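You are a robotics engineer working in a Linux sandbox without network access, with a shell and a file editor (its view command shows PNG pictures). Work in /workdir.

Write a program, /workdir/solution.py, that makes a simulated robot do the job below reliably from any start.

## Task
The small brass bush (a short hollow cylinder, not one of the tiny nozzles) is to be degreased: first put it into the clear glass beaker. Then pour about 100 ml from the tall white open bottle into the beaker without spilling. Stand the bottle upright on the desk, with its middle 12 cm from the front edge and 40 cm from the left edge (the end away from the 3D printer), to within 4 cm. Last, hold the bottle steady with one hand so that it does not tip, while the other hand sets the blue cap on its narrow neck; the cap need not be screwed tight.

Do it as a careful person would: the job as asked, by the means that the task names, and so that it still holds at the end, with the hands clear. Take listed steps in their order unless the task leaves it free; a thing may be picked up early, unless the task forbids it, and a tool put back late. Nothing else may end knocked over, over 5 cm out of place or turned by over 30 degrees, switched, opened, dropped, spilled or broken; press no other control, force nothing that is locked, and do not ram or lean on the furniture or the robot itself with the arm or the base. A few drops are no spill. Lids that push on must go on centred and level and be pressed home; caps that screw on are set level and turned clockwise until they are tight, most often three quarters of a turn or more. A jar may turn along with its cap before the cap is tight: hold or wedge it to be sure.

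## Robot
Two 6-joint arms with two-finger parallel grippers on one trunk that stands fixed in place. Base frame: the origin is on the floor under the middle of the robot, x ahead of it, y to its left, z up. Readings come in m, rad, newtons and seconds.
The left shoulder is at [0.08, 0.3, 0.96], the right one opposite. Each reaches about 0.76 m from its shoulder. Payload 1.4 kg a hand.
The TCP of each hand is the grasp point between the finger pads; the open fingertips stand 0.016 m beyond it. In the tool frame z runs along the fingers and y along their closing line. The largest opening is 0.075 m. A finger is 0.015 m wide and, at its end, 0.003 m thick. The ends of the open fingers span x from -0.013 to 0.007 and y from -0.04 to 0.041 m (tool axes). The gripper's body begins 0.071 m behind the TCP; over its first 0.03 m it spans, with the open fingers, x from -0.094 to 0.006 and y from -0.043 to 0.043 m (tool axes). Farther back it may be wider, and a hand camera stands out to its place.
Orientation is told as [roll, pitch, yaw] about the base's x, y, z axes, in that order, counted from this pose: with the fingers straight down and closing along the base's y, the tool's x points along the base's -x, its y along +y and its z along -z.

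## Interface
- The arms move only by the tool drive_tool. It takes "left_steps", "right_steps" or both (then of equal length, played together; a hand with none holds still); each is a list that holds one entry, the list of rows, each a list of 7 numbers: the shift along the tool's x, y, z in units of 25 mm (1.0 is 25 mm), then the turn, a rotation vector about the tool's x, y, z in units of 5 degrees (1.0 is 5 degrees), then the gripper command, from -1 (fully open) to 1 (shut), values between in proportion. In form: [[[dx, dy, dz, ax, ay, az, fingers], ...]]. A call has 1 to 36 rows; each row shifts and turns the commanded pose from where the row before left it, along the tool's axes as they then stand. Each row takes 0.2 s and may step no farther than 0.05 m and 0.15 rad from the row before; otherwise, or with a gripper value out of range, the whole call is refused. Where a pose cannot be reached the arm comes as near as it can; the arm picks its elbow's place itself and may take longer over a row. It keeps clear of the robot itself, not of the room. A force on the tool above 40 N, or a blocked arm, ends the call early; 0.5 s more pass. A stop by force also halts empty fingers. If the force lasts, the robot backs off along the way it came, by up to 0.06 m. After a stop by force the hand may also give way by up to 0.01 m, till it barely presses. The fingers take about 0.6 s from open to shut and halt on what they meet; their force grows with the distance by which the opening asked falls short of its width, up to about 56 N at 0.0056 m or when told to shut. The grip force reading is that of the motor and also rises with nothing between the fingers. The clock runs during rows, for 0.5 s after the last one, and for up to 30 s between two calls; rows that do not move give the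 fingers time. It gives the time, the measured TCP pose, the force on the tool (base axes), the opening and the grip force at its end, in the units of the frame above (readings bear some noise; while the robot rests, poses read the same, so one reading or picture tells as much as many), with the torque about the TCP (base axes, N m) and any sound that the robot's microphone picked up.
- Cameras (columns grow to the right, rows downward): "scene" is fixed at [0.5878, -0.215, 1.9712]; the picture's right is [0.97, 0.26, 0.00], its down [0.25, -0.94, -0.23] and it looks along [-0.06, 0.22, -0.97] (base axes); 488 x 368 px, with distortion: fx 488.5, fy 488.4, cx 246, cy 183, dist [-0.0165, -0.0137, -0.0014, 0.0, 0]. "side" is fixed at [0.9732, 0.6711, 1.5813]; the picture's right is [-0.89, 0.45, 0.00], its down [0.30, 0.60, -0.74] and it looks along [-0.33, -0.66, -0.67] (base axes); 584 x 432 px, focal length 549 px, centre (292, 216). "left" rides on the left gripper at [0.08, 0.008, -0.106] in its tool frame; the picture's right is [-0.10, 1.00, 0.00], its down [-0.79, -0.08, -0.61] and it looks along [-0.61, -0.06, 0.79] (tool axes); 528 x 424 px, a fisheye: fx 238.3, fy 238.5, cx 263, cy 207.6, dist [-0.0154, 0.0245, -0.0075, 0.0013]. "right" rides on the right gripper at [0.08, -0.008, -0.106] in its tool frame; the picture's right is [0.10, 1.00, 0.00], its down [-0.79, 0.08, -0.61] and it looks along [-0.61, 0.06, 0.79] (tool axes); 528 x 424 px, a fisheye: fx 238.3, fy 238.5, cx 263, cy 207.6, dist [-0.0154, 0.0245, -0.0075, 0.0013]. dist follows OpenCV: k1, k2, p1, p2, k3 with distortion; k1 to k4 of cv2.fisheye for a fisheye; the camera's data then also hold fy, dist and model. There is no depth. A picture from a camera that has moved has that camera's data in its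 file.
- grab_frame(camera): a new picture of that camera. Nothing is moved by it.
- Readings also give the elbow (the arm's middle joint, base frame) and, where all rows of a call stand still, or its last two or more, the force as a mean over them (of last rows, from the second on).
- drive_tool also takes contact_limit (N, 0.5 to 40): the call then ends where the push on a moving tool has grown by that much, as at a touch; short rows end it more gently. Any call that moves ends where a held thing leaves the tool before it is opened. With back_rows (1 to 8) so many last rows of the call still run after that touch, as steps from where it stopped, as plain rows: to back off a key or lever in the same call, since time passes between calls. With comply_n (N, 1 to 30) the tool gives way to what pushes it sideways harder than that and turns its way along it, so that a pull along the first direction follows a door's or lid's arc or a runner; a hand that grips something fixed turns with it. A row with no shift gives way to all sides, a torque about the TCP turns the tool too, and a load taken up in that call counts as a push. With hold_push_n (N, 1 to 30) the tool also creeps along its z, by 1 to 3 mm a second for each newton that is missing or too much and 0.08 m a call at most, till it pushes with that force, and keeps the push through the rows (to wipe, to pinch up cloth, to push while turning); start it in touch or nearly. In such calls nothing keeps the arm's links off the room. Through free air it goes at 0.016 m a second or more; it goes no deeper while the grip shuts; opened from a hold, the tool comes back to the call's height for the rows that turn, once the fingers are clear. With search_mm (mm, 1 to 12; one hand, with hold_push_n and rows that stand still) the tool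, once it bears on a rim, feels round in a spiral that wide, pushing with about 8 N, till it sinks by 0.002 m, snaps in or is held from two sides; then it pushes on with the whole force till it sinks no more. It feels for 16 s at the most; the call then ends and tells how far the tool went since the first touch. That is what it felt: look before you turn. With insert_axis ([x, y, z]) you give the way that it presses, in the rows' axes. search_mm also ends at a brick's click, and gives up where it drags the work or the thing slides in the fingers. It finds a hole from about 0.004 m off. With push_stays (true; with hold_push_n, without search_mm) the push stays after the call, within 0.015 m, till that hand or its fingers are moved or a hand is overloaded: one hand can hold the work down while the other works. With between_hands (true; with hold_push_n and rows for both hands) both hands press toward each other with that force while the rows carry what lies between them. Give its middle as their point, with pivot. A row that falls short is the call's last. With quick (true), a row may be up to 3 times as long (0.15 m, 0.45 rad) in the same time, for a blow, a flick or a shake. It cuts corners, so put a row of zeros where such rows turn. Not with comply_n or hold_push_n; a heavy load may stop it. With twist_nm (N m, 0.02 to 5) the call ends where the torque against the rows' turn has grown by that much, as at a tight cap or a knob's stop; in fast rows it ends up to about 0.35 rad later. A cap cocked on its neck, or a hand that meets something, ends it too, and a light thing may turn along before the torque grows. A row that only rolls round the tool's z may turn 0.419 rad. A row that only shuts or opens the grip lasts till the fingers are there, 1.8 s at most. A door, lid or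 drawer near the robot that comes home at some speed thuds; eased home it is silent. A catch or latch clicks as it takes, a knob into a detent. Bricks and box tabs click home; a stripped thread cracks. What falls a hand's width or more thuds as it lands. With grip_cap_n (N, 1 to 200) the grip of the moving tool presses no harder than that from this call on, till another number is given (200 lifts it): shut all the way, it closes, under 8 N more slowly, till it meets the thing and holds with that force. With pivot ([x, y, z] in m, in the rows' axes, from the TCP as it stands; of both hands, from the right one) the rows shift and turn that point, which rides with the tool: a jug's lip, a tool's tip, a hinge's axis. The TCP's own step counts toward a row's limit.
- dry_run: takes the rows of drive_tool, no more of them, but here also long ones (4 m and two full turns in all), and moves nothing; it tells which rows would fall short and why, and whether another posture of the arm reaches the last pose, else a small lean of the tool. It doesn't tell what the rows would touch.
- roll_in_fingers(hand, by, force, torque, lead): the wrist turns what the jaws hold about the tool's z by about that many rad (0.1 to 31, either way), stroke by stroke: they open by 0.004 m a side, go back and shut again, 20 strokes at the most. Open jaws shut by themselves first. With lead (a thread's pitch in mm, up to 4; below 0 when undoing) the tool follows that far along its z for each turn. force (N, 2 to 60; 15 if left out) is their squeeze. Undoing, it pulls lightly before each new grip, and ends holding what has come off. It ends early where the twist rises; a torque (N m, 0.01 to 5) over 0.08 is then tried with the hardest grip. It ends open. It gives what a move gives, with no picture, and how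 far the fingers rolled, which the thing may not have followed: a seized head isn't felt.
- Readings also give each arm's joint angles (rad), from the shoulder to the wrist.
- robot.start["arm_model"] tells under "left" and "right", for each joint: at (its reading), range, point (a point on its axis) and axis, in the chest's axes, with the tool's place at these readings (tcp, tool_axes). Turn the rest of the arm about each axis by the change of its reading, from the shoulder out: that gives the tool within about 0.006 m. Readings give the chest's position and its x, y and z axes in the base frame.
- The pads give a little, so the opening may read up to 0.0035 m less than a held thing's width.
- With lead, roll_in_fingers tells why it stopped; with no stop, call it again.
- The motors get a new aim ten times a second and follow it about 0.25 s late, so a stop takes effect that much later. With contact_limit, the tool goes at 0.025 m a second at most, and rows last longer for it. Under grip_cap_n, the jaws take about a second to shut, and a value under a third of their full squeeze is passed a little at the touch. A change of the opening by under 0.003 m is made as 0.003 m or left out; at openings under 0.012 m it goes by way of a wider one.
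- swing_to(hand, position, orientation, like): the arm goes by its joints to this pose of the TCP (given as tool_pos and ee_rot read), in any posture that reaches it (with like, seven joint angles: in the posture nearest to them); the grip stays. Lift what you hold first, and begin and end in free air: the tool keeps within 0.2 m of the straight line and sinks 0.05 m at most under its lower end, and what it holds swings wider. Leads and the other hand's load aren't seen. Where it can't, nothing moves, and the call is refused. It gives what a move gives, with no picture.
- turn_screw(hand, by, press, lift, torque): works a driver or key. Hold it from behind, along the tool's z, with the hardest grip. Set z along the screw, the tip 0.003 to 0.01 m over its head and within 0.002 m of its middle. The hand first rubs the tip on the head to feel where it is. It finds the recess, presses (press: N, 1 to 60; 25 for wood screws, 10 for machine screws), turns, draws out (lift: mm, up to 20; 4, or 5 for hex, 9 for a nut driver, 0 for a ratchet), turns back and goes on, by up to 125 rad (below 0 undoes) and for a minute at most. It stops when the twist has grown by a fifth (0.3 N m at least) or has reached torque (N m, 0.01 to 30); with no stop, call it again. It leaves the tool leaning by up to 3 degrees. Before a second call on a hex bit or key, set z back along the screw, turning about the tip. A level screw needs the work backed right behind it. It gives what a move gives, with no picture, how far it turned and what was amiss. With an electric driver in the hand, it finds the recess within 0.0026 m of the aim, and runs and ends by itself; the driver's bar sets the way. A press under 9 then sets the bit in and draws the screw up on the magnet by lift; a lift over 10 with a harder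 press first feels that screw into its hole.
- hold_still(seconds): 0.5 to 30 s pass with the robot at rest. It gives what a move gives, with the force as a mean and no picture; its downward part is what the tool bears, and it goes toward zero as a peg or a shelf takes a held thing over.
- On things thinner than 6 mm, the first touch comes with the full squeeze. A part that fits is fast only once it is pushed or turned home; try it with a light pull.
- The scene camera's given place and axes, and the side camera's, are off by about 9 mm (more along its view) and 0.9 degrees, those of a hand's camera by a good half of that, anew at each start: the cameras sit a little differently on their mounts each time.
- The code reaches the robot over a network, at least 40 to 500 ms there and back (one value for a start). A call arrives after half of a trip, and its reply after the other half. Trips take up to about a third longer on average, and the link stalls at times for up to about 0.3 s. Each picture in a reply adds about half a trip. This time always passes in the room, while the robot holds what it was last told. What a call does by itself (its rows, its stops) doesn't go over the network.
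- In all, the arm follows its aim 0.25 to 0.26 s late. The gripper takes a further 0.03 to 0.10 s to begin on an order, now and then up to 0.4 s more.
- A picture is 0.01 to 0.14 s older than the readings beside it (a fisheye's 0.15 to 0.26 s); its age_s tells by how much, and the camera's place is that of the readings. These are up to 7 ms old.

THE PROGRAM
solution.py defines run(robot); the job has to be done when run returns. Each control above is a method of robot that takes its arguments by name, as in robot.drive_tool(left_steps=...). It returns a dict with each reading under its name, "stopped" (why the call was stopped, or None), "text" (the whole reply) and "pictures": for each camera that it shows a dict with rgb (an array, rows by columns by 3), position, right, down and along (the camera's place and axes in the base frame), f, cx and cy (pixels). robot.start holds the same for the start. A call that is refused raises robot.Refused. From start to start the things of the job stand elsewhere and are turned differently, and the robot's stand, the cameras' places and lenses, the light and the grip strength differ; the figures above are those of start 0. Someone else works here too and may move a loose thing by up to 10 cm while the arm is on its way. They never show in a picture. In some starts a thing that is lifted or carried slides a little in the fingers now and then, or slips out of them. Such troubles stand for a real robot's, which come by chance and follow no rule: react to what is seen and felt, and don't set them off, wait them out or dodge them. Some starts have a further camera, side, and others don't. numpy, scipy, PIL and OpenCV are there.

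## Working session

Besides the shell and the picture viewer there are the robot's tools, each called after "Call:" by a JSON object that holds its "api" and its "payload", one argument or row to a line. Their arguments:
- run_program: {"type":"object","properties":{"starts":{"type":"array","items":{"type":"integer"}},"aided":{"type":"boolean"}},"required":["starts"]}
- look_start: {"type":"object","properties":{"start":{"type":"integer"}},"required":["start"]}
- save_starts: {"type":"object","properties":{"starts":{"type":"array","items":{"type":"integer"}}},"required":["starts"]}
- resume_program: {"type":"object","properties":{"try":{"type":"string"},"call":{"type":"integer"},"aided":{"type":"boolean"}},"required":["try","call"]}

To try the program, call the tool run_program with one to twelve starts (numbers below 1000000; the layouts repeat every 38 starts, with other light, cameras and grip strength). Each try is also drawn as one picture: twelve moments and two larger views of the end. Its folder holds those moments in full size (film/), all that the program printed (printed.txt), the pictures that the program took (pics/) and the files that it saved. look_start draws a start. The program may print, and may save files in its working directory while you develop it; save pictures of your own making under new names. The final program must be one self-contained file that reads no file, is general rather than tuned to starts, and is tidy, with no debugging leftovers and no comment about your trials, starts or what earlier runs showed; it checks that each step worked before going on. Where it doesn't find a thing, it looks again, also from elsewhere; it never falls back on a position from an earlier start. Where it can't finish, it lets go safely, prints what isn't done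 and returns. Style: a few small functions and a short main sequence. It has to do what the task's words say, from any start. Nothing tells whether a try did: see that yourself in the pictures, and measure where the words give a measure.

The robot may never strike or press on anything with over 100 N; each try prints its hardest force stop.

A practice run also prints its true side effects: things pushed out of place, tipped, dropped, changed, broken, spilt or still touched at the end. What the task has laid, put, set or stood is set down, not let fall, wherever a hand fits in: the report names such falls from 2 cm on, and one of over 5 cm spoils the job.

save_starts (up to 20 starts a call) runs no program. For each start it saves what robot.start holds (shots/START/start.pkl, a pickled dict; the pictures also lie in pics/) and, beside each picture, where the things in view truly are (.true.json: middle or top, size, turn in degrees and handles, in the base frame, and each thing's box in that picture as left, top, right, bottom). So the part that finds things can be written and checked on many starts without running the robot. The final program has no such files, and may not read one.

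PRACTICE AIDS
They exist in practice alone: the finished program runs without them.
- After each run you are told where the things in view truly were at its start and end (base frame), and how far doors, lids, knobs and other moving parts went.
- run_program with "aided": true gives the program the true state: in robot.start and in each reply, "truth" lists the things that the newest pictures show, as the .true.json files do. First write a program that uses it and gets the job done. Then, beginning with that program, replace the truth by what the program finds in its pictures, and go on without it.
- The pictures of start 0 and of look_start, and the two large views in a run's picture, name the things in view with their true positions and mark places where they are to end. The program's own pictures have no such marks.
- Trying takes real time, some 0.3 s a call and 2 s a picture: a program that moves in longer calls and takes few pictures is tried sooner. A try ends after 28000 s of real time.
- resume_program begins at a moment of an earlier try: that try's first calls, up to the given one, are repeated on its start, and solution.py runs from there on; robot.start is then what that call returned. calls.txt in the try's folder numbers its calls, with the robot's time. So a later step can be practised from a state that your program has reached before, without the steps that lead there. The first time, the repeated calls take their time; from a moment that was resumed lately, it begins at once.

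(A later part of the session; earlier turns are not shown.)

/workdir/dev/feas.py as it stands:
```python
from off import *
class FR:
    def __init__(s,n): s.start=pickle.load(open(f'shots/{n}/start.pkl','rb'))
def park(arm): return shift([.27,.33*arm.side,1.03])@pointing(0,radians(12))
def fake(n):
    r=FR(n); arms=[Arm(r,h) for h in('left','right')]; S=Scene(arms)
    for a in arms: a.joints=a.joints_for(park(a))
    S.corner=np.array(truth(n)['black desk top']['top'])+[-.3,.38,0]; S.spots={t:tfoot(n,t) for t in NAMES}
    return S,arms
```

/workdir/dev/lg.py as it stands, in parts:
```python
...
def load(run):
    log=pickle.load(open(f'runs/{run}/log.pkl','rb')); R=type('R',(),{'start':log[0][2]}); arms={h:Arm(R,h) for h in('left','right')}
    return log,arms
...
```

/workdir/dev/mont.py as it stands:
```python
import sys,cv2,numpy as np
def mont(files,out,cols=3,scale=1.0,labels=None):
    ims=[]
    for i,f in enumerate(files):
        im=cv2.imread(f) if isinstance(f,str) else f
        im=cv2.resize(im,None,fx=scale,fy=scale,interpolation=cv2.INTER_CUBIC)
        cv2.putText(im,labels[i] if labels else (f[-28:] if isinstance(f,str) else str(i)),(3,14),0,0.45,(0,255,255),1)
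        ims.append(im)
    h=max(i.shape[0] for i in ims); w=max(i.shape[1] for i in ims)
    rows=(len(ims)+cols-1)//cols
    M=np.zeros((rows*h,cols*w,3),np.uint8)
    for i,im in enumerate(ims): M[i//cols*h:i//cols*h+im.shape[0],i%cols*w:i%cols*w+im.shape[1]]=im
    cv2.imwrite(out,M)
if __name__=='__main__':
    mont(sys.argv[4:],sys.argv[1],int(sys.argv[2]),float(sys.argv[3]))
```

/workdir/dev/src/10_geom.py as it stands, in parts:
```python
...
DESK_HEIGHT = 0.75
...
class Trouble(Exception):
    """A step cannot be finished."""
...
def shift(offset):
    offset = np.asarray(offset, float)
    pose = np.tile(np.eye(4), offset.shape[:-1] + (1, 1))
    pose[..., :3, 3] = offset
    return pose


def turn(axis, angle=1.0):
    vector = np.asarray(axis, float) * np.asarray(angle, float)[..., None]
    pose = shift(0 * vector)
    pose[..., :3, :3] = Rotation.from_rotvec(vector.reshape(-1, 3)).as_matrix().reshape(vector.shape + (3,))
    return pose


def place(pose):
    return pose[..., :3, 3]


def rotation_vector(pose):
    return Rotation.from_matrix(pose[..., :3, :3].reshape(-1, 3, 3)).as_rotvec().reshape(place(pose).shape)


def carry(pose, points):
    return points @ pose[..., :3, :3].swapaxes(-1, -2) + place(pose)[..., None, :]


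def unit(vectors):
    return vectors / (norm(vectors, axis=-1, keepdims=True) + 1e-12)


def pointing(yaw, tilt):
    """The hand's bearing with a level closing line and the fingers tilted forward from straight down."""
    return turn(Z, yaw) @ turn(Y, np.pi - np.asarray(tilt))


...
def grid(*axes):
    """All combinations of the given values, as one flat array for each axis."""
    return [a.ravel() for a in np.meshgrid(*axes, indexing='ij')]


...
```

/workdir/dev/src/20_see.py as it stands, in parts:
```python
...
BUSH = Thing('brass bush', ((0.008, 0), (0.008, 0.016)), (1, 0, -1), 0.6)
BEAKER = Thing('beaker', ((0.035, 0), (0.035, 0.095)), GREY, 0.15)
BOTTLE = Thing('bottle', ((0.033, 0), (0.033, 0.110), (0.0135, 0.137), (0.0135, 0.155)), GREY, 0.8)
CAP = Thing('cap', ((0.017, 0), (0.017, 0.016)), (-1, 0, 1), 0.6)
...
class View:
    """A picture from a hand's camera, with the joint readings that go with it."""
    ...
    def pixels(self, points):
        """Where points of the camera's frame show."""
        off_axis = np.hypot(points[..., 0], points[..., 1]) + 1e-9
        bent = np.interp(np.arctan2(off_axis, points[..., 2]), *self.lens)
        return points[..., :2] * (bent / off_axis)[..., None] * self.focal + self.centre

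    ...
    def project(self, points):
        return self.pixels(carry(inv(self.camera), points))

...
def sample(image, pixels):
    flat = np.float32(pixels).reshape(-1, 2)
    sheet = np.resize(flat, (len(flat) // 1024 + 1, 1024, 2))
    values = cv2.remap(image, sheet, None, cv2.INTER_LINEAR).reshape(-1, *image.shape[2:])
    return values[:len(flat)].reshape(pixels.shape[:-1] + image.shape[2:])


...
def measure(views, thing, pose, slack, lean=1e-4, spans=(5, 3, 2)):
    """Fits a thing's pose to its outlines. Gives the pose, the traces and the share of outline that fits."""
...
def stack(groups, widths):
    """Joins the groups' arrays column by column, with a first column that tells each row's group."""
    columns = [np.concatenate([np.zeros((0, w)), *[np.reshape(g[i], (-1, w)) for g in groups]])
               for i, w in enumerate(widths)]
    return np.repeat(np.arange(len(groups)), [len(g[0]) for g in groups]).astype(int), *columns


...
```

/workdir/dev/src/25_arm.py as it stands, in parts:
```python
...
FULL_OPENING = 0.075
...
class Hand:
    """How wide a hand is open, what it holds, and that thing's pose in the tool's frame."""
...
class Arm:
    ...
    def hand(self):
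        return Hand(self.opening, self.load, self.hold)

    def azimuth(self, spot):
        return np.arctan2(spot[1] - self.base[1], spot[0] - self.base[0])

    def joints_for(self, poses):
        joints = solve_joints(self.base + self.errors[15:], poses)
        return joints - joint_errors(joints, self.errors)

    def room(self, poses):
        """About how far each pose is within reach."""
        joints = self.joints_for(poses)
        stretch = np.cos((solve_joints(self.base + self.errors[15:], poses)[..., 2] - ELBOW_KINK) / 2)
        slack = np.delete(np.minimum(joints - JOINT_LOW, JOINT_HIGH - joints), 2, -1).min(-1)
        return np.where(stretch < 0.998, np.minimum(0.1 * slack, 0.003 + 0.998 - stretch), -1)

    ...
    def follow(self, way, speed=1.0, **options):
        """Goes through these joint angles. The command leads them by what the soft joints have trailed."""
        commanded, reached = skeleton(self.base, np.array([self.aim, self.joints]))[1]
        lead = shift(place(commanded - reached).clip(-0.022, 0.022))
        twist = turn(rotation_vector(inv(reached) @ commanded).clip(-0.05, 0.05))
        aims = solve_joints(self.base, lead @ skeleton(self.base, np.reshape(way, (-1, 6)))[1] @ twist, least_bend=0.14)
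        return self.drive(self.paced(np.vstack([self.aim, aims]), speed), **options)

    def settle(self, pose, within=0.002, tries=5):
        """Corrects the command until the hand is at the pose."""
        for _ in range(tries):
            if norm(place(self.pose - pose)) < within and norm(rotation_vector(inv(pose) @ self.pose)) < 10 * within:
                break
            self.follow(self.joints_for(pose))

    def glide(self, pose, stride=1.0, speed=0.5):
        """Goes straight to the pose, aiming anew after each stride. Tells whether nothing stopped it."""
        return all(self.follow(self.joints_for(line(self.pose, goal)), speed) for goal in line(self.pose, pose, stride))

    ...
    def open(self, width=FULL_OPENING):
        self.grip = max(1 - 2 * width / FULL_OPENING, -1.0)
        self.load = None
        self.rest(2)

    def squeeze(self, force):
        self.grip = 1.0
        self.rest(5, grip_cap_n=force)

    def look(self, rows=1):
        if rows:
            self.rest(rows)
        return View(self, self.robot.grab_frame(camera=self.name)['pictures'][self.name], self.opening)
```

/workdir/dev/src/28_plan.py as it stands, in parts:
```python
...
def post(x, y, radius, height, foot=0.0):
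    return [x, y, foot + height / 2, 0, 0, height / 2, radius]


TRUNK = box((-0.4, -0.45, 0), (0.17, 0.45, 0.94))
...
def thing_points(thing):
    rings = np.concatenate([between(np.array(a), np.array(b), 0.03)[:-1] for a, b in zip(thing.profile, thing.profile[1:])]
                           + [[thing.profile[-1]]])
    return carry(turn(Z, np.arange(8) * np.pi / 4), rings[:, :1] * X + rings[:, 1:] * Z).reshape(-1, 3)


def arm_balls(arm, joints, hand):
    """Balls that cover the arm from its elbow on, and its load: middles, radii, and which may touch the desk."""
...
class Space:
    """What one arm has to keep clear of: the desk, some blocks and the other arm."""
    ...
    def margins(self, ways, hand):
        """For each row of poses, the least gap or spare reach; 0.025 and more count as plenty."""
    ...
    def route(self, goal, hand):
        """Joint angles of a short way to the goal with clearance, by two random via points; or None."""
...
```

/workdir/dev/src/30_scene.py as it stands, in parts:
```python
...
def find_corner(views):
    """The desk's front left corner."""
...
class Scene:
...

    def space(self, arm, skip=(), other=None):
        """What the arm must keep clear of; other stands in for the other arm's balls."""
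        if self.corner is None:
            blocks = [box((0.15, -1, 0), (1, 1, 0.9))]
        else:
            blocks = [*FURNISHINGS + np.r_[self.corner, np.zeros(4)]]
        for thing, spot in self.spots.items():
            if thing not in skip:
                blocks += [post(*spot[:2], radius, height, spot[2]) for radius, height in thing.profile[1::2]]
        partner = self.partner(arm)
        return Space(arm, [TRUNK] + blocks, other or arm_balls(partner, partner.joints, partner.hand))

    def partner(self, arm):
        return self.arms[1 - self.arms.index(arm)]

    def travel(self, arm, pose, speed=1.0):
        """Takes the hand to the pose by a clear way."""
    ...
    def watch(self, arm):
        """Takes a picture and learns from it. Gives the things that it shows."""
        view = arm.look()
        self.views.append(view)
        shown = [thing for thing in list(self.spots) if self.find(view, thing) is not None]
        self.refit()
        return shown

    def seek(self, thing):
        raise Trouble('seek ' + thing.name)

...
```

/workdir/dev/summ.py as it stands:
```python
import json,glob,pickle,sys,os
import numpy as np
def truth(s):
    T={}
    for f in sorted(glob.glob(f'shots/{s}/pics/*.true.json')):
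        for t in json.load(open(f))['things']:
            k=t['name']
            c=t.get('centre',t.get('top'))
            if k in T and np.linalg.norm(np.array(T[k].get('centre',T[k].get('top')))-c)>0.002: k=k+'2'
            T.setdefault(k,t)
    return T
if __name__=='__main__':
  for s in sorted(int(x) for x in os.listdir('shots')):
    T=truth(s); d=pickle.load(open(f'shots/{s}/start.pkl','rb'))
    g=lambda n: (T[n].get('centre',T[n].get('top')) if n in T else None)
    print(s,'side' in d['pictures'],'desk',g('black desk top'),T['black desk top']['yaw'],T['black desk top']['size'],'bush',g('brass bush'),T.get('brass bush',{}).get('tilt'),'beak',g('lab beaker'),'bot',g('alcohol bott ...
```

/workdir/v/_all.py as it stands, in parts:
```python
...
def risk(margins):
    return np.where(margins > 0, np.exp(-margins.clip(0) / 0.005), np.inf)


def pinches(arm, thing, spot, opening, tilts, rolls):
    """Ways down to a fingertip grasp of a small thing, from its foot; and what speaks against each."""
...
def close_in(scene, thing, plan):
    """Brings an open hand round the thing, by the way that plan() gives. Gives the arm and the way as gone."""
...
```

```bash
cd /workdir; python3 - <<'E'
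p='dev/src/30_scene.py'; s=open(p).read()
s=s.replace('''    def space(self, arm, skip=(), other=None):
        """What the arm must keep clear of; other stands in for the other arm's balls."""''','''    def space(self, arm, skip=(), more=(), other=None):
        """What the arm must keep clear of. other may give the other arm's joints and hand as they will be."""''')
s=s.replace("        return Space(arm, [TRUNK] + blocks, other or arm_balls(partner, partner.joints, partner.hand))","        return Space(arm, [TRUNK, *blocks, *more], arm_balls(partner, *other or (partner.joints, partner.hand)))")
open(p,'w').write(s)
E
cat > dev/src/50_bottle.py <<'E'


# ---------------------------------------------------------------- pouring

GOAL = np.array([0.12, -0.40, 0.0])         # from the desk's front left corner
NECK = BOTTLE.profile[-1][0]
POUR_ANGLES = radians([30, 45, 60, 75, 90, 105])
BEAKER_BORE, BEAKER_FLOOR = 0.0335, 0.004
WANTED_ML = 100


def side_grasps(scene, arm, spot, tilts, heights):
    """Ways to a grasp round the bottle's body, from its foot; and what speaks against each."""
    yaw, tilt, height = grid(radians(np.arange(-90, 91, 10)), radians(tilts), heights)
    stops = shift([(-0.09, 0, 0.025), (-0.055, 0, 0.003), (0.004, 0, 0)])
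    ways = (shift(np.outer(height, Z)) @ turn(Z, yaw + arm.azimuth(spot)))[:, None] @ stops @ pointing(0, tilt)[:, None]
    space = scene.space(arm, [BOTTLE], [post(*spot[:2], NECK - 0.005, BOTTLE.height, DESK_HEIGHT)])
    return ways, risk(space.margins(shift(spot) @ ways, Hand())) + 0.01 * abs(yaw)


def tipped(heading, spin, lift, angle):
    """The bottle's pose from the beaker's foot when it is tipped by angle, lip over the beaker."""
    back = np.interp(angle, radians([0, 45, 75]), (0.075, 0.016, 0.012))
    above = np.interp(angle, radians([0, 45, 60, 80]), (0.09, 0.066, 0.052, 0.034))
    lip = np.stack(np.broadcast_arrays(-back, 0, BEAKER.height + above + lift), -1)
    return turn(Z, heading) @ shift(lip) @ turn(Y, angle) @ shift([-NECK, 0, -BOTTLE.height]) @ turn(Z, spin)


def plan_pour(scene, arm, hold):
    """What speaks against the best way to pour, and its heading, spin and lift."""
    spot = scene.spots[BEAKER]
    facing = np.arctan2(*inv(hold)[1::-1, 2])
    heading, spin, lift = grid(arm.azimuth(spot) + radians(np.arange(-120, 121, 10)),
                               radians(np.arange(-90, 91, 10)) - facing, (0, 0.012))
    ways = shift(spot) @ tipped(heading[:, None], spin[:, None], lift[:, None], POUR_ANGLES) @ inv(hold)
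    stream = post(*spot[:2], 0.015, BEAKER.height + 0.03, DESK_HEIGHT)
    faults = risk(scene.space(arm, [BOTTLE], [stream]).margins(ways, Hand(2 * BOTTLE.radius))) + 5 * lift
    usable = faults < np.inf
    faults[usable] += risk(scene.space(arm, [BOTTLE, BEAKER]).margins(ways[usable], Hand(2 * BOTTLE.radius, BOTTLE, hold)))
    faults += 0.01 * abs(abs(spin + facing) - 0.9)
    best = faults.argmin()
    DBG('  plan_pour', faults[best].round(2), np.degrees([heading[best] - arm.azimuth(spot), spin[best] + facing]).round(), lift[best])
    return faults[best], (heading[best], spin[best], lift[best])


def plan_stand(scene, arm, hold):
    """What speaks against the best way to stand the bottle at its goal, and the way: above, down, away."""
    spin, x, y = grid(radians(np.arange(0, 360, 10)), (0, -0.012, 0.012), (0, -0.012, 0.012))
    down = shift(scene.corner + GOAL + np.outer(x, X) + np.outer(y, Y)) @ turn(Z, spin) @ inv(hold)
    away = 0.02 * Z - 0.085 * unit(down[:, :3, 2] * [1, 1, 0])
    ways = np.stack([shift(0.04 * Z) @ down, down, shift(away) @ down], 1)
    space = scene.space(arm, [BOTTLE, CAP])
    faults = (risk(space.margins(ways[:, :2], Hand(FULL_OPENING, BOTTLE, hold))) + risk(space.margins(ways[:, 2:], Hand()))
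              + 5 * np.hypot(x, y) + 0.01 * abs(arm.joints_for(down)[:, 4]))
    return faults.min(), ways[faults.argmin()]


def plan_bottle(scene, arm):
    """The grasp of the bottle that also serves for pouring and for standing it."""
    options = []
    for tilt in (75, 65, 85, 55):
        ways, faults = side_grasps(scene, arm, scene.spots[BOTTLE], [tilt], [0.085])
        way = ways[faults.argmin()]
        stand = plan_stand(scene, arm, inv(way[-1]))[0]
        options.append((faults.min() + plan_pour(scene, arm, inv(way[-1]))[0] + stand, way))
        DBG('  plan_bottle', tilt, faults.min().round(2), 'stand', stand.round(2))
        if options[-1][0] < 0.15:
            break
    fault, way = min(options, key=lambda option: option[0])
    if fault == np.inf:
        raise Trouble('the bottle cannot be poured from where things stand')
    return arm, FULL_OPENING, way


def plan_watch(scene, arm, bottles):
    """A pose from which the free hand's camera sees the beaker's inside and the bottle at its poses."""
    spot, pourer = scene.spots[BEAKER], scene.partner(arm)
    around, away, height, yaw, tilt = grid(radians(np.arange(0, 360, 15)), (0.17, 0.21, 0.25, 0.3, 0.36), (0.13, 0.17, 0.21),
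                                           radians([-45, -30, 30, 45]), radians([10, 25, 40, 55]))
    eyes = spot + place(turn(Z, around) @ shift(np.outer(away, -X))) + np.outer(height, Z)
    poses = shift(eyes) @ pointing(around + yaw, tilt) @ shift(-place(arm.mount))
    keep = arm.room(poses) > 0.008
    poses, eyes, around, away, height = (a[keep] for a in (poses, eyes, around, away, height))
    view = [view for view in scene.views if view.arm is arm and view.opening > 0.07][-1]
    shown = [sample(view.free, view.pixels(carry(inv(poses @ arm.mount), points))).mean(-1)
             for points in (spot + thing_points(BEAKER) * [1.2, 1.2, 0.7], carry(bottles[3], thing_points(BOTTLE)))]
    space = scene.space(arm, other=(pourer.joints_for(bottles @ inv(pourer.hold)), pourer.hand))
    sight = np.linspace(eyes, spot + 0.02 * Z, 12, axis=1)[:, :-2]
    hidden = np.min([tree.query(sight)[0] - radius for radius, tree in space.trees.items()], (0, 2)) < 0.03
    across = np.cos(around - np.arctan2(*bottles[3, 1::-1, 2]))
    faults = 5 * (1 - shown[0]) + 1 - shown[1] + hidden + away + abs(height / away - 0.7) / 5 + 0.2 * abs(across - 0.1)
    best = np.argsort(faults)[:300]
    faults = faults[best] + 3 * risk(space.margins(poses[best, None], Hand()) - 0.005)
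    i = best[faults.argmin()]; DBG('  plan_watch', faults.min().round(2), 'around', np.degrees(around[i]).round(), away[i], height[i], 'shown', shown[0][i].round(2), shown[1][i].round(2), hidden[i], across[i].round(2))
    if faults.min() == np.inf:
        raise Trouble('there is no place to watch the beaker from')
    return poses[best[faults.argmin()]]


class Gauge:
    """Reads the beaker's filling from the bluish tint that the liquid gives its far wall."""

    def __init__(self, view, foot):
        self.heights = np.arange(BEAKER_FLOOR - 0.012, 0.065, 0.00025)
        far = np.arctan2(*(foot - place(view.camera))[1::-1]) + radians(np.linspace(-45, 45, 41))
        ring = place(turn(Z, far) @ shift(BEAKER_BORE * X))
        self.pixels = view.project(foot + ring + self.heights[:, None, None] * Z)
        self.empty = self.tint(view)

    def tint(self, view):
        return sample(view.logs[..., 2] - view.logs[..., 0], self.pixels)

    def read(self, view):
        """Millilitres in the beaker."""
        change = np.median(self.tint(view) - self.empty, axis=1)
        change -= np.median(change[-40:])
        full = change[self.heights < BEAKER_FLOOR - 0.002].mean()
        level = self.heights[np.cumsum(change - full / 2).argmax()] - BEAKER_FLOOR
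        DBG('    gauge %.3f %.1f' % (full, level * 1e3))
        return max(level, 0.0003) * np.pi * BEAKER_BORE ** 2 * 1e6 if full > 0.03 else 0.0


def check_hold(view, arm):
    """Measures how the load sits in the arm's hand. Tells whether the view showed it."""
    expected = arm.pose @ arm.hold
    pose, _, share = measure([view], arm.load, expected, 0.004, 0.04, spans=(10, 6, 3, 2))
    DBG('    hold', (1e3 * place(pose @ shift(arm.load.height * Z) - expected @ shift(arm.load.height * Z))).round(1), np.degrees(rotation_vector(inv(expected) @ pose)).round(1), round(share, 2))
    if share > 0.25:
        arm.hold = inv(arm.pose) @ pose
    return share > 0.25


def pour(scene, arm):
    watcher = scene.partner(arm)
    watcher.open()
    for _ in range(4):
        spot = scene.spots[BEAKER].copy()
        fault, style = plan_pour(scene, arm, arm.hold)
        if fault == np.inf:
            raise Trouble('the bottle cannot be brought over the beaker')
        scene.travel(watcher, plan_watch(scene, watcher, shift(spot) @ tipped(*style, POUR_ANGLES)))
        if BEAKER not in scene.watch(watcher):
            scene.seek(BEAKER)
        elif norm(scene.spots[BEAKER] - spot) < 0.015:
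            break
    else:
        raise Trouble('the beaker is not found')
    foot = scene.spots[BEAKER]

    def tool(angle):
        return shift(foot) @ tipped(*style, radians(angle)) @ inv(arm.hold)

    scene.travel(arm, tool(30), 0.6)
    view = watcher.look()
    check_hold(view, arm)
    foot = place(measure([view], BEAKER, shift(foot), 0.002)[0])
    arm.follow(arm.joints_for(tool(np.arange(35, 56, 5))), 0.5)
    arm.settle(tool(55), 0.003, 3)
    view = watcher.look()
    check_hold(view, arm)
    gauge = Gauge(view, foot)
    angle, poured, then = 55, 0.0, arm.time
    while angle < 112:
        arm.follow(arm.joints_for(tool(angle)), 0.5)
        view = watcher.look(0)
        before, poured = poured, gauge.read(view)
        rate, then = max(poured - before, 0) / (arm.time - then), arm.time
        DBG('  pour %.1f true %.1f ml %.1f rate %.1f t %.1f' % (angle, np.degrees(np.arccos((arm.pose @ arm.hold)[2, 2])), poured, rate, then), (1e3 * place(arm.pose @ arm.hold @ shift([0, 0, .155]) - tool(angle) @ arm.hold @ shift([0, 0, .155]))).round(1))
        if poured + 1.0 * rate > WANTED_ML - 2:
            break
        if not poured:
            check_hold(view, arm)
        angle += 3 if not poured else np.clip(0.25 * (min(10, 3 + (WANTED_ML - poured) / 6) - rate), 0, 2)
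    arm.follow(arm.joints_for(tool(np.linspace(angle - 5, 55, 5))))
    view = watcher.look(3)
    DBG('  poured', gauge.read(view))
    arm.follow(arm.joints_for(tool(np.arange(50, -1, -10))), 0.6)
    arm.glide(shift(0.02 * Z) @ arm.pose)
    view = watcher.look()
    check_hold(view, arm)
    DBG('  poured', gauge.read(view))
E
cat > dev/t.py <<'E'
from feas import *
DBG=lambda *a,**k:print(*a,end=' ')
for n in range(int(sys.argv[1]),38,2):
    S,(L,R)=fake(n); t=time.time(); print(n,end=''); del S.spots[BUSH]
    S.views=[View(L,L.robot.start['pictures']['left'],.075)]
    try:
        a,o,w=plan_bottle(S,R)
        r=S.space(a).route(shift(S.spots[BOTTLE])@w[0],a.hand); print('' if r is not None else 'NOROUTE',end='')
        a.opening=.065; a.load=BOTTLE; a.hold=inv(w[-1]); a.joints=a.joints_for(shift(S.spots.pop(BOTTLE)+.05*Z)@w[-1])
        D=DBG; DBG=lambda *a:0; f,st=plan_pour(S,a,a.hold); DBG=D; B=shift(S.spots[BEAKER])@tipped(*st,POUR_ANGLES)
        P=plan_watch(S,L,B); r=S.space(L).route(P,L.hand); print('' if r is not None else 'NOROUTE L',end=''); L.joints=L.joints_for(P)
        r=S.space(a).route(B[0]@inv(a.hold),a.hand); print('' if r is not None else 'NOROUTE R',end='')
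    except Trouble as e: print(e,end='')
    print(' %.1fs'%(time.time()-t))
E
python3 dev/t.py 0 > v/o1.txt & python3 dev/t.py 1 > v/o2.txt; wait; cat v/o1.txt v/o2.txt | sed 's/plan_//g; s/  */ /g; s/\.0\b//g; s/False//' | sort -n
```

```text
0 3.6s
1 2.1s
2 3.0s
3 2.5s
4 1.0s
5 1.9s
6 1.5s
7 2.9s
8 2.8s
9 3.0s
10 2.7s
11 7.3s
12 2.9s
13 3.8s
14 2.5s
15 2.7s
16the bottle cannot be poured from where things stand 0.6s
17 3.2s
18 2.6s
19 2.4s
20 3.0s
21 4.1s
22 3.8s
23 2.2s
24 2.4s
25 3.2s
26 3.1s
27 2.3s
28 2.7s
29 3.2s
30the bottle cannot be poured from where things stand 0.6s
31 3.8s
32 2.2s
33 2.0s
34 2.4s
35 3.6s
36 5.0s
37 3.5s
```

```bash
cd /workdir; sed -i 's/^DBG=lambda \*a,\*\*k:print/import off; off.DBG=lambda *a,**k:print/; s/D=DBG; DBG=lambda \*a:0;/D=off.DBG; off.DBG=lambda *a:0;/; s/; DBG=D;/; off.DBG=D;/' dev/t.py; python3 dev/t.py 0 > v/o1.txt & python3 dev/t.py 1 > v/o2.txt; wait; cat v/o1.txt v/o2.txt | sed 's/plan_//g; s/  */ /g; s/\.0\b//g; s/False//; s/bottle/b/g; s/stand/s/g; s/around //; s/shown//;s/pour/p/g' | sort -n | cut -c1-250
```

```text
0 p 0.1 [ 90 -40] 0.012 b 75 0.01 s 0.01 watch 0.5 270 0.25 0.21  1 1  -0.74 3.6s
1 p 0.07 [ 90 -30] 0 b 75 0.02 s 0.02 watch 0.51 330 0.25 0.17  1 1  -0.9 1.9s
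2 p 0.02 [-80 10] 0 b 75 0.05 s 0.03 watch 0.42 255 0.3 0.21  1 1  0.44 4.2s
3 p 0.12 [-80 50] 0.012 b 75 0.01 s 0.01 watch 0.58 285 0.36 0.21  1 1  0.83 3.4s
4 p 0.12 [ 80 -50] 0.012 b 75 0.01 s 0.02 watch 0.5 330 0.25 0.17  1 1  -0.88 0.9s
5 p 0.1 [ 80 -40] 0.012 b 75 0.01 s 0.01 watch 0.51 315 0.25 0.17  1 1  -0.91 3.0s
6 p 0.24 [ 80 -60] 0.012 b 75 0.01 s 0.01 p inf [-120 -90] 0 b 65 0.01 s 0.01 p 0.13 [-80 60] 0.012 b 85 0.49 s 0.5 p inf [-120 -90] 0 b 55 0.05 s 0.01 watch 0.5 330 0.25 0.21  1 1  -0.73 1.6s
7 p 0.02 [-80 10] 0 b 75 0.03 s 0.02 watch 0.47 255 0.3 0.21  1 1  0.55 2.8s
8 p 0.02 [-80 10] 0 b 75 0.01 s 0.02 watch 0.47 255 0.3 0.21  1 1  0.55 3.0s
9 p 0.1 [-80 40] 0.012 b 75 0.01 s 0.01 watch 0.59 285 0.36 0.21  1 1  0.84 3.0s
10 p 0.12 [-80 50] 0.012 b 75 0.01 s 0.01 watch 0.65 270 0.25 0.17  1 0.78  0.69 3.3s
11 p 0.02 [-80 10] 0 b 75 inf s inf p 0.05 [-80 10] 0 b 65 inf s 0.15 p 0.02 [-70 10] 0 b 85 inf s inf p 0.13 [-90 0] 0 b 55 0.56 s 0.16 watch 0.61 255 0.36 0.17  1 1  0.73 9.2s
12 p 0.12 [-80 50] 0.012 b 75 0.01 s 0.01 watch 1.56 285 0.3 0.21  1 0.95 True 0.91 3.0s
13 p 0.07 [ 90 -30] 0 b 75 0.08 s 0.02 p 0.11 [ 90 -30] 0 b 65 0.02 s 0.02 watch 0.42 255 0.25 0.21  1 1  -0.34 4.7s
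14 p 0.07 [-80 30] 0 b 75 0.01 s 0.02 watch 0.47 270 0.3 0.21  1 1  0.7 2.8s
15 p 0.12 [-80 50] 0.012 b 75 0.01 s 0.01 watch 0.53 285 0.3 0.21  1 0.97  0.81 2.9s
16 p inf [-120 -90] 0 b 75 0.01 s 0.02 p inf [-120 -90] 0 b 65 0.02 s 0.01 p inf [-120 -90] 0 b 85 inf s 0.57 p inf [-120 -90] 0 b 55 0.05 s 0.01 the b cannot be ped from where things s 0.7s
17 p 0.16 [-80 50] 0.012 b 75 0.01 s 0.02 p inf [-120 -90] 0 b 65 0.01 s 0.01 p 0.12 [-80 50] 0.012 b 85 0.46 s 0.48 p inf [-120 -90] 0 b 55 0.05 s 0.01 watch 0.53 285 0.3 0.21  1 0.96  0.78 3.9s
18 p 0.12 [ 70 -50] 0.012 b 75 0.01 s 0.02 p 0.65 [ 90 -50] 0.012 b 65 0.02 s 0.01 p 0.09 [-90 40] 0.012 b 85 inf s 0.6 p inf [-120 -90] 0 b 55 0.05 s 0.01 watch 0.5 315 0.25 0.17  1 1  -0.84 2.9s
19 p 0.1 [-80 40] 0.012 b 75 0.01 s 0.02 watch 0.51 270 0.3 0.21  1 0.96  0.67 2.4s
20 p 0.03 [-80 20] 0 b 75 0.01 s 0.02 watch 0.47 270 0.3 0.21  1 1  0.68 2.8s
21 p 0.1 [ 80 -40] 0.012 b 75 0.01 s 0.02 watch 0.52 315 0.25 0.17  1 1  -0.94 3.6s
22 p 0.03 [-80 20] 0 b 75 0.02 s 0.02 watch 0.41 255 0.3 0.21  1 1  0.37 3.3s
23 p inf [-120 -90] 0 b 75 0.01 s 0.01 p inf [-120 -90] 0 b 65 0.01 s 0.01 p 0.16 [ 80 -70] 0.012 b 85 0.45 s 0.46 p inf [-120 -90] 0 b 55 0.05 s 0.01 watch 0.48 330 0.25 0.17  1 1  -0.71 2.4s
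24 p 0.03 [-80 20] 0 b 75 0.01 s 0.02 watch 0.58 270 0.36 0.21  1 1  0.79 2.6s
25 p inf [-120 -90] 0 b 75 0.01 s 0.01 p inf [-120 -90] 0 b 65 0.01 s 0.01 p 0.13 [-70 70] 0.012 b 85 0.57 s 0.58 p inf [-120 -90] 0 b 55 0.05 s 0.01 watch 0.57 285 0.3 0.17  1 0.95  0.81 3.6s
26 p 0.03 [ 90 -20] 0 b 75 0.28 s 0.02 p 0.07 [ 90 -20] 0 b 65 0.02 s 0.02 watch 0.39 240 0.3 0.21  1 1  -0.03 3.5s
27 p 0.07 [ 80 -30] 0 b 75 0.01 s 0.02 watch 0.52 345 0.3 0.21  1 1  -0.71 2.7s
28 p 0.12 [-80 50] 0.012 b 75 0.01 s 0.01 watch 0.9 270 0.25 0.13  1 0.57  0.71 2.7s
29 p 0.03 [-80 20] 0 b 75 0.01 s 0.02 watch 0.48 270 0.3 0.21  1 1  0.72 2.2s
30 p inf [-120 -90] 0 b 75 0.01 s 0.01 p inf [-120 -90] 0 b 65 0.01 s 0.01 p inf [-120 -90] 0 b 85 0.47 s 0.48 p inf [-120 -90] 0 b 55 0.05 s 0.01 the b cannot be ped from where things s 0.7s
31 p 0.03 [-80 10] 0 b 75 0.01 s 0.02 watch 0.42 255 0.3 0.21  1 1  0.44 3.3s
32 p 0.1 [-80 40] 0.012 b 75 0.01 s 0.01 watch 1.61 285 0.36 0.21  1 1 True 0.95 2.9s
33 p 0.12 [-80 50] 0.012 b 75 0.01 s 0.01 watch 1.58 285 0.3 0.21  1 0.94 True 0.9 2.5s
34 p 0.07 [-80 30] 0 b 75 0.01 s 0.02 watch 0.57 270 0.36 0.21  1 1  0.75 2.4s
35 p 0.25 [-80 60] 0.012 b 75 0.01 s 0.02 p inf [-120 -90] 0 b 65 0.01 s 0.01 p 0.13 [-80 60] 0.012 b 85 0.47 s 0.48 p inf [-120 -90] 0 b 55 0.05 s 0.01 watch 1.56 285 0.3 0.17  1 0.97 True 0.85 3.9s
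36 p 0.02 [-80 10] 0 b 75 inf s 0.09 p 0.07 [-80 20] 0 b 65 inf s 0.02 p 0.02 [-80 10] 0 b 85 inf s inf p 0.17 [-90 10] 0.012 b 55 0.14 s 0.02 watch 0.6 255 0.36 0.17  1 1  0.69 5.9s
37 p 0.03 [-70 20] 0 b 75 0.01 s 0.02 watch 0.37 255 0.3 0.21  1 1  0.19 3.1s
```

```bash
cd /workdir; python3 - <<'E'
p='dev/src/50_bottle.py'; s=open(p).read()
a=s.index("def tipped"); b=s.index("def plan_stand")
s=s[:a]+'''def tipped(mouth, spin, angle):
    """The bottle's pose when it is tipped by angle along the x of a pose over the beaker's rim."""
    back = np.interp(angle, radians([0, 45, 75]), (0.075, 0.016, 0.012))
    above = np.interp(angle, radians([0, 45, 60, 80]), (0.09, 0.066, 0.052, 0.034))
    lip = shift(np.stack([-back, 0 * back, above], -1))
    return mouth @ lip @ turn(Y, angle) @ shift([-NECK, 0, -BOTTLE.height]) @ turn(Z, spin)


def plan_pour(scene, arm, hold):
    """What speaks against the best way to pour; its mouth, from the beaker's foot, and its spin."""
    spot = scene.spots[BEAKER]
    heading, twist, lift, short = grid(radians(np.arange(-120, 121, 10)), radians(np.arange(-90, 91, 10)),
                                       (0, 0.012), (0, 0.012))
    offset = np.outer(BEAKER.height + lift, Z) + np.outer(short, unit((arm.base - spot) * [1, 1, 0]))
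    mouth, spin = shift(offset) @ turn(Z, heading + arm.azimuth(spot)), twist - np.arctan2(*inv(hold)[1::-1, 2])
    ways = shift(spot) @ tipped(mouth[:, None], spin[:, None], POUR_ANGLES) @ inv(hold)
    stream = post(*spot[:2], 0.012, BEAKER.height + 0.03, DESK_HEIGHT)
    faults = risk(scene.space(arm, [BOTTLE], [stream]).margins(ways, Hand(2 * BOTTLE.radius)))
    usable = faults < np.inf
    faults[usable] += risk(scene.space(arm, [BOTTLE, BEAKER]).margins(ways[usable], Hand(2 * BOTTLE.radius, BOTTLE, hold)))
    faults += 3 * lift + 15 * short + 0.1 * (heading * arm.side > 0)
    best = faults.argmin()
    DBG('  plan_pour', faults[best].round(2), np.degrees([heading[best], twist[best]]).round(), lift[best], short[best])
    return faults[best], mouth[best], spin[best]


'''+s[b:]
a=s.index("def plan_bottle"); b=s.index("def plan_watch")
s=s[:a]+'''def plan_bottle(scene, arms):
    """The arm and the grasp of the bottle that also serve for pouring and for standing it."""
    spot, options = scene.spots[BOTTLE], []
    for arm in sorted(arms, key=lambda arm: norm(spot - arm.base)):
        for tilt, height in ((75, 0.085), (65, 0.085), (85, 0.1), (55, 0.085)):
            ways, faults = side_grasps(scene, arm, spot, [tilt], [height])
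            way = ways[faults.argmin()]
            if faults.min() < 1 and not any(option[0] < 0.2 for option in options):
                later = plan_pour(scene, arm, inv(way[-1]))[0] + plan_stand(scene, arm, inv(way[-1]))[0]
                options.append((faults.min() + later + 0.1 * (norm(spot - arm.base) > norm(spot - scene.partner(arm).base)), arm, way))
                DBG('  plan_bottle', arm.name, tilt, options[-1][0].round(2))
    fault, arm, way = min(options, key=lambda option: option[0], default=(np.inf, None, None))
    if fault == np.inf:
        raise Trouble('the bottle cannot be poured from where things stand')
    return arm, FULL_OPENING, way


'''+s[b:]
s=s.replace("fault, style = plan_pour","fault, mouth, spin = plan_pour").replace("shift(spot) @ tipped(*style, POUR_ANGLES)","shift(spot) @ tipped(mouth, spin, POUR_ANGLES)").replace("tipped(*style, radians(angle))","tipped(mouth, spin, radians(angle))")
open(p,'w').write(s)
E
cat > dev/t.py <<'E'
from feas import *
import off; buf=[]; off.DBG=lambda *a,**k:buf.append(' '.join(map(str,a)))
for n in range(int(sys.argv[1]),38,2):
    S,arms=fake(n); t=time.time(); print(n,end=''); del S.spots[BUSH]
    S.views=[View(L,L.robot.start['pictures'][L.name],.075) for L in arms]
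    try:
        a,o,w=plan_bottle(S,arms); L=S.partner(a); print('',a.name,np.degrees(np.arccos(-w[-1][2,2])).round(),end='')
        r=S.space(a).route(shift(S.spots[BOTTLE])@w[0],a.hand); print('' if r is not None else 'NOROUTE',end='')
        a.opening=.065; a.load=BOTTLE; a.hold=inv(w[-1]); a.joints=a.joints_for(shift(S.spots.pop(BOTTLE)+.05*Z)@w[-1])
        f,*st=plan_pour(S,a,a.hold); B=shift(S.spots[BEAKER])@tipped(*st,POUR_ANGLES); print(buf[-1],end='')
        P=plan_watch(S,L,B); print(buf[-1],end=''); r=S.space(L).route(P,L.hand); print('' if r is not None else 'NOROUTE L',end=''); L.joints=L.joints_for(P)
        r=S.space(a).route(B[0]@inv(a.hold),a.hand); print('' if r is not None else 'NOROUTE R',end='')
    except Trouble as e: print(e,end='')
    print(' %.1fs'%(time.time()-t))
E
python3 dev/t.py 0 > v/o1.txt & python3 dev/t.py 1 > v/o2.txt; wait; cat v/o1.txt v/o2.txt | sed 's/plan_//g; s/  */ /g; s/\.0\b//g; s/False//; s/bottle/b/g; s/stand/s/g; s/around //; s/shown//;s/pour/p/g' | sort -n | cut -c1-250
```

```text
0 right 75 p 0.08 [ 90 -40] 0.012 0 watch 0.5 270 0.25 0.21  1 1  -0.74 5.3s
1 right 75 p 0.06 [ 90 -30] 0.012 0 watch 0.51 330 0.25 0.17  1 1  -0.9 3.8s
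2 right 75 p 0.01 [ 80 -10] 0 0 watch 0.51 240 0.3 0.17  1 1  -0.52 6.0s
3 right 75 p 0.1 [ 70 -50] 0.012 0 watch 0.5 330 0.25 0.21  1 1  -0.75 3.0s
4 right 75 p 0.1 [ 80 -50] 0.012 0 watch 0.5 330 0.25 0.17  1 1  -0.88 1.9s
5 right 75 p 0.08 [ 80 -40] 0.012 0 watch 0.51 315 0.25 0.17  1 1  -0.91 3.9s
6 right 85 p 0.09 [ 80 -60] 0.012 0 watch 0.5 330 0.25 0.21  1 1  -0.73 3.0s
7 right 75 p 0.02 [ 80 -10] 0 0 watch 0.53 330 0.3 0.21  1 1  -0.79 5.8s
8 right 75 p 0.01 [ 80 -10] 0 0 watch 0.53 330 0.3 0.21  1 1  -0.78 4.4s
9 right 75 p 0.08 [ 80 -40] 0.012 0 watch 0.5 330 0.25 0.17  1 1  -0.84 4.0s
10 right 75 p 0.1 [ 80 -50] 0.012 0 watch 0.5 330 0.25 0.17  1 1  -0.83 1.7s
11 left 75 p 0.03 [-80 20] 0 0 watch 0.53 105 0.3 0.17  1 1  -0.66 6.6s
12 right 75 p 0.1 [ 80 -50] 0.012 0 watch 0.51 330 0.25 0.21  1 1  -0.76 3.2s
13 right 75 p 0.06 [ 90 -30] 0.012 0 watch 0.42 255 0.25 0.21  1 1  -0.34 4.4s
14 right 75 p 0.06 [ 90 -30] 0.012 0 watch 0.51 330 0.25 0.17  1 1  -0.91 2.6s
15 right 75 p 0.1 [ 80 -50] 0.012 0 watch 0.5 330 0.25 0.17  1 1  -0.87 2.1s
16 left 75 p 0.1 [-80 50] 0.012 0 watch 0.55 45 0.3 0.17  1 1  -0.74 10.7s
17 left 75 p 0.02 [-80 10] 0 0 watch 0.52 30 0.3 0.17  1 1  -0.57 5.4s
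18 right 75 p 0.1 [ 70 -50] 0.012 0 watch 0.5 315 0.25 0.17  1 1  -0.84 4.5s
19 right 75 p 0.08 [ 80 -40] 0.012 0 watch 0.51 330 0.25 0.17  1 1  -0.85 4.4s
20 right 75 p 0.05 [ 90 -20] 0.012 0 watch 0.5 255 0.3 0.21  1 1  -0.61 4.8s
21 right 75 p 0.08 [ 80 -40] 0.012 0 watch 0.52 315 0.25 0.17  1 1  -0.94 5.1s
22 right 75 p 0.03 [ 80 -20] 0 0 watch 0.51 255 0.3 0.21  1 1  -0.66 6.5s
23 right 85 p 0.25 [ 80 -70] 0.012 0 watch 0.52 330 0.3 0.21  1 1  -0.71 4.1s
24 right 75 p 0.03 [ 80 -20] 0 0 watch 0.52 330 0.3 0.21  1 1  -0.74 4.5s
25 left 75 p 0.1 [-80 50] 0.012 0 watch 0.49 45 0.25 0.17  1 1  -0.82 9.8s
26 right 65 p 0.04 [ 90 -20] 0 0 watch 0.39 240 0.3 0.21  1 1  -0.03 4.2s
27 right 75 p 0.07 [ 80 -30] 0.012 0 watch 0.52 345 0.3 0.21  1 1  -0.71 5.3s
28 right 75 p 0.1 [ 80 -50] 0.012 0 watch 0.49 330 0.25 0.17  1 1  -0.82 6.1s
29 right 75 p 0.03 [ 80 -20] 0 0 watch 0.52 255 0.25 0.13  1 1  -0.78 4.7s
30 left 85 p 0.41 [-80 80] 0.012 0.012 watch 0.51 30 0.3 0.21  1 1  -0.67 4.6s
31 right 75 p 0.03 [ 90 -20] 0 0 watch 0.49 255 0.3 0.21  1 1  -0.59 4.7s
32 right 75 p 0.08 [ 80 -40] 0.012 0 watch 0.5 315 0.25 0.17  1 1  -0.85 3.9s
33 right 75 p 0.1 [ 80 -50] 0.012 0 watch 0.5 330 0.25 0.17  1 0.98  -0.78 3.9s
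34 right 75 p 0.06 [ 80 -30] 0.012 0 watch 0.51 315 0.25 0.17  1 1  -0.91 3.7s
35 left 75 p 0.06 [-80 30] 0.012 0 watch 0.51 60 0.25 0.17  1 1  -0.92 4.0s
36 left 75 p 0.03 [-80 20] 0 0 watch 0.54 30 0.3 0.21  1 1  -0.85 8.7s
37 right 75 p 0.03 [ 70 -20] 0 0 watch 0.52 255 0.25 0.13  1 1  -0.78 4.9s
```

```bash
cd /workdir; cat >> dev/src/50_bottle.py <<'E'


def stand_bottle(scene, arm):
    corner = find_corner(scene.views)
    DBG('  corner', scene.corner.round(3), corner)
    if corner is not None and norm(corner - scene.corner) < 0.03:
        scene.corner = corner
    fault, (above, down, away) = plan_stand(scene, arm, arm.hold)
    if fault == np.inf:
        raise Trouble("the bottle's goal is out of reach")
    scene.travel(arm, above, 0.6)
    arm.glide(down, 0.01)
    DBG('  down', (1e3 * place(arm.pose - down)).round(1))
    arm.glide(shift(-0.004 * Z) @ down)
    DBG('  down', (1e3 * place(arm.pose - down)).round(1))
    scene.spots[BOTTLE] = place(arm.pose @ arm.hold) * [1, 1, 0] + DESK_HEIGHT * Z
    arm.open()
    arm.glide(away, 0.02)
E
cat > dev/src/60_cap.py <<'E'


# ---------------------------------------------------------------- the cap

SEAT_DEPTH = 0.009          # how far the cap sinks over the neck


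def on_neck(gap):
    return shift(np.multiply.outer(BOTTLE.height + np.asarray(gap), Z))


def plan_cap(scene, arm):
    """A grasp of the cap with which the hand also reaches the bottle's neck at its goal."""
    spot, goal = scene.spots[CAP], scene.corner + GOAL
    ways, faults = pinches(arm, CAP, spot, 0.055, (0, 15, 25, 35, 42, 48, 52, 55), (0,))
    heading = np.arctan2(-ways[:, -1, 0, 1], ways[:, -1, 1, 1])
    at_neck = shift(goal) @ on_neck(0.02) @ turn(Z, arm.azimuth(goal) - heading) @ ways[:, -1]
    faults += risk(scene.space(arm, [CAP]).margins(shift(spot) @ ways, Hand(0.055))) + risk(arm.room(at_neck) - 0.012)
    way = ways[faults.argmin()]; DBG('  plan_cap', faults.min().round(2), np.degrees([heading[faults.argmin()] - arm.azimuth(spot), np.arccos(-way[-1][2, 2])]).round())
    if faults.min() == np.inf:
        raise Trouble('the cap is out of reach')
    return arm, 0.055, ways[faults.argmin()]


def plan_seat(scene, arm, other=None):
    """What speaks against the best way to bring the cap onto the neck, and the cap's spin in it."""
    spins = turn(Z, radians(np.arange(0, 360, 6)))
    ways = shift(scene.spots[BOTTLE]) @ on_neck([0.025, -SEAT_DEPTH]) @ spins[:, None] @ inv(arm.hold)
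    faults = risk(scene.space(arm, [BOTTLE], other=other).margins(ways, Hand(0.045, CAP, arm.hold)))
    faults += 0.02 * abs(arm.joints_for(ways[:, 0])[:, 4])
    return faults.min(), spins[faults.argmin()]


def plan_steady(scene, arm):
    """A grasp of the standing bottle that leaves the other hand room at the neck."""
    spot = scene.spots[BOTTLE]
    ways, faults = side_grasps(scene, arm, spot, (55, 65, 75), (0.055, 0.07, 0.085))
    best = np.argsort(faults)[:60]
    faults = [faults[i] + plan_seat(scene, scene.partner(arm), (arm.joints_for(shift(spot) @ ways[i, -1]), Hand(0.066)))[0] for i in best]
    way = ways[best[np.argmin(faults)]]; DBG('  plan_steady', round(min(faults), 2), np.degrees([np.arctan2(way[-1][1, 2], way[-1][0, 2]) - arm.azimuth(spot), np.arccos(-way[-1][2, 2])]).round(), place(way[-1])[2].round(3))
    if min(faults) == np.inf:
        raise Trouble('the two hands have no room at the bottle')
    return arm, FULL_OPENING, ways[best[np.argmin(faults)]]


def set_cap(scene, arm):
    holder, way, foot = close_in(scene, BOTTLE, lambda *_: plan_steady(scene, scene.partner(arm)))
    holder.squeeze(25)
    spin = plan_seat(scene, arm)[1]
    bottle = shift(scene.spots[BOTTLE])
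    scene.travel(arm, bottle @ on_neck(0.025) @ spin @ inv(arm.hold))
    for gap in (0.012, 0.005, 0.005, 0.005):
        view = arm.look()
        check_hold(view, arm)
        bottle, _, share = measure([view], BOTTLE, bottle, 0.005, 0.01, spans=(10, 6, 3, 2))
        DBG('  bottle', (1e3 * (place(bottle) - scene.spots[BOTTLE])).round(1), round(share, 2), 'cap off', (1e3 * place(inv(bottle @ on_neck(0)) @ arm.pose @ arm.hold)).round(1))
        arm.settle(bottle @ on_neck(gap) @ spin @ inv(arm.hold), 0.001, 3)
    arm.look(); holder.look()
    for gap in (0.002, -0.002, -0.006, -0.010):
        arm.follow(arm.joints_for(bottle @ on_neck(gap) @ spin @ inv(arm.hold)), 0.5)
        DBG('  seat', gap, (1e3 * place(inv(bottle @ on_neck(0)) @ arm.pose @ arm.hold)).round(1))
    arm.look()
    arm.open(0.05)
    arm.look()
    arm.glide(shift(0.04 * Z) @ arm.pose)
    arm.look()
    holder.open()
    holder.glide(way[0], 0.02)
    scene.park(arm)
    scene.park(holder)
E
cat > dev/t.py <<'E'
from feas import *
import off; buf=[]; off.DBG=lambda *a,**k:buf.append(' '.join(map(str,a)))
for n in range(int(sys.argv[1]),38,2):
    S,arms=fake(n); t=time.time(); print(n,end=''); del S.spots[BUSH],S.spots[BOTTLE]
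    L,R=arms[::-1] if n in(11,16,17,25,30,35,36) else arms
    try:
        a,o,w=plan_cap(S,L); print('',a.name,buf[-1],end=''); a.opening=o
        r=S.space(a).route(shift(S.spots[CAP])@w[0],a.hand); print('' if r is not None else 'NOROUTE',end='')
        a.opening=.033; a.load=CAP; a.hold=inv(w[-1]); del S.spots[CAP]; S.spots[BOTTLE]=S.corner+GOAL
        _,_,w=plan_steady(S,R); print(buf[-1],end=''); R.joints=R.joints_for(shift(S.spots[BOTTLE])@w[-1]); R.opening=.066
        f,spin=plan_seat(S,L); P=shift(S.spots[BOTTLE])@on_neck(.025)@spin@inv(L.hold); print(' seat yaw %.0f'%np.degrees(np.arctan2(P[1,2],P[0,2])),end='')
        r=S.space(L).route(P,L.hand); print('' if r is not None else 'NOROUTE L',end='')
    except Trouble as e: print(e,end='')
    print(' %.1fs'%(time.time()-t))
E
python3 dev/t.py 0 > v/o1.txt & python3 dev/t.py 1 > v/o2.txt; wait; cat v/o1.txt v/o2.txt | sed 's/plan_//g; s/  */ /g; s/\.0\b//g' | sort -n | cut -c1-250
```

```text
0 left cap 0.1 [ 0 48]the two hands have no room at the bottle 2.7s
1 left cap 0.04 [ 0 35]the two hands have no room at the bottle 2.5s
2 left cap 0.09 [ 80 48]the two hands have no room at the bottle 3.7s
3 left cap 0.05 [ -0 42]the two hands have no room at the bottle 3.1s
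4 left cap 0.05 [ -0 42]the two hands have no room at the bottle 3.4s
5 left cap 0.05 [ 0 42]the two hands have no room at the bottle 1.8s
6 left cap 0.1 [ 0 48]the two hands have no room at the bottle 1.5s
7 left cap 0.04 [ 0 35]the two hands have no room at the bottle 2.6s
8 left cap 0.06 [ 70 48]the two hands have no room at the bottle 2.4s
9 left cap 0.11 [ 30 52]the two hands have no room at the bottle 2.7s
10 left cap 0.05 [ 0 42]the two hands have no room at the bottle 2.3s
11 right cap 0.04 [ -0 42]the two hands have no room at the bottle 4.6s
12 left cap 0.04 [ 0 42]the two hands have no room at the bottle 2.4s
13 left cap 0.04 [ 0 25]the two hands have no room at the bottle 3.3s
14 left cap 0.05 [ 0 42]the two hands have no room at the bottle 3.4s
15 left cap 0.06 [ 60 42]the two hands have no room at the bottle 3.2s
16 right cap 0.04 [ 0 25]the two hands have no room at the bottle 2.9s
17 right cap 0.04 [ 0 25]the two hands have no room at the bottle 3.5s
18 left cap 0.05 [ 0 42]the two hands have no room at the bottle 2.7s
19 left cap 0.04 [ 0 35]the two hands have no room at the bottle 2.6s
20 left cap 0.14 [ 60 52]the two hands have no room at the bottle 2.4s
21 left cap 0.05 [ 0 42]the two hands have no room at the bottle 1.9s
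22 left cap 0.04 [ -0 35]the two hands have no room at the bottle 3.3s
23 left cap 0.1 [ 0 48]the two hands have no room at the bottle 1.4s
24 left cap 0.05 [ 0 42]the two hands have no room at the bottle 2.2s
25 right cap 0.04 [ -0 35]the two hands have no room at the bottle 1.8s
26 left cap 0.07 [ 70 48]the two hands have no room at the bottle 3.8s
27 left cap 0.04 [ -0 35]the two hands have no room at the bottle 1.8s
28 left cap 0.04 [ 0 42]the two hands have no room at the bottle 1.9s
29 left cap 0.04 [ 0 35]the two hands have no room at the bottle 2.3s
30 right cap 0.04 [ -0 35]the two hands have no room at the bottle 2.5s
31 left cap 0.06 [ 20 48]the two hands have no room at the bottle 1.9s
32 left cap 0.05 [ 0 42]the two hands have no room at the bottle 1.9s
33 left cap 0.05 [ 0 48]the two hands have no room at the bottle 2.8s
34 left cap 0.05 [ 40 42]the two hands have no room at the bottle 2.8s
35 right cap 0.04 [ 0 25]the two hands have no room at the bottle 4.5s
36 right cap 0.04 [ -0 42]the two hands have no room at the bottle 4.8s
37 left cap 0.06 [ 80 42]the two hands have no room at the bottle 4.4s
```

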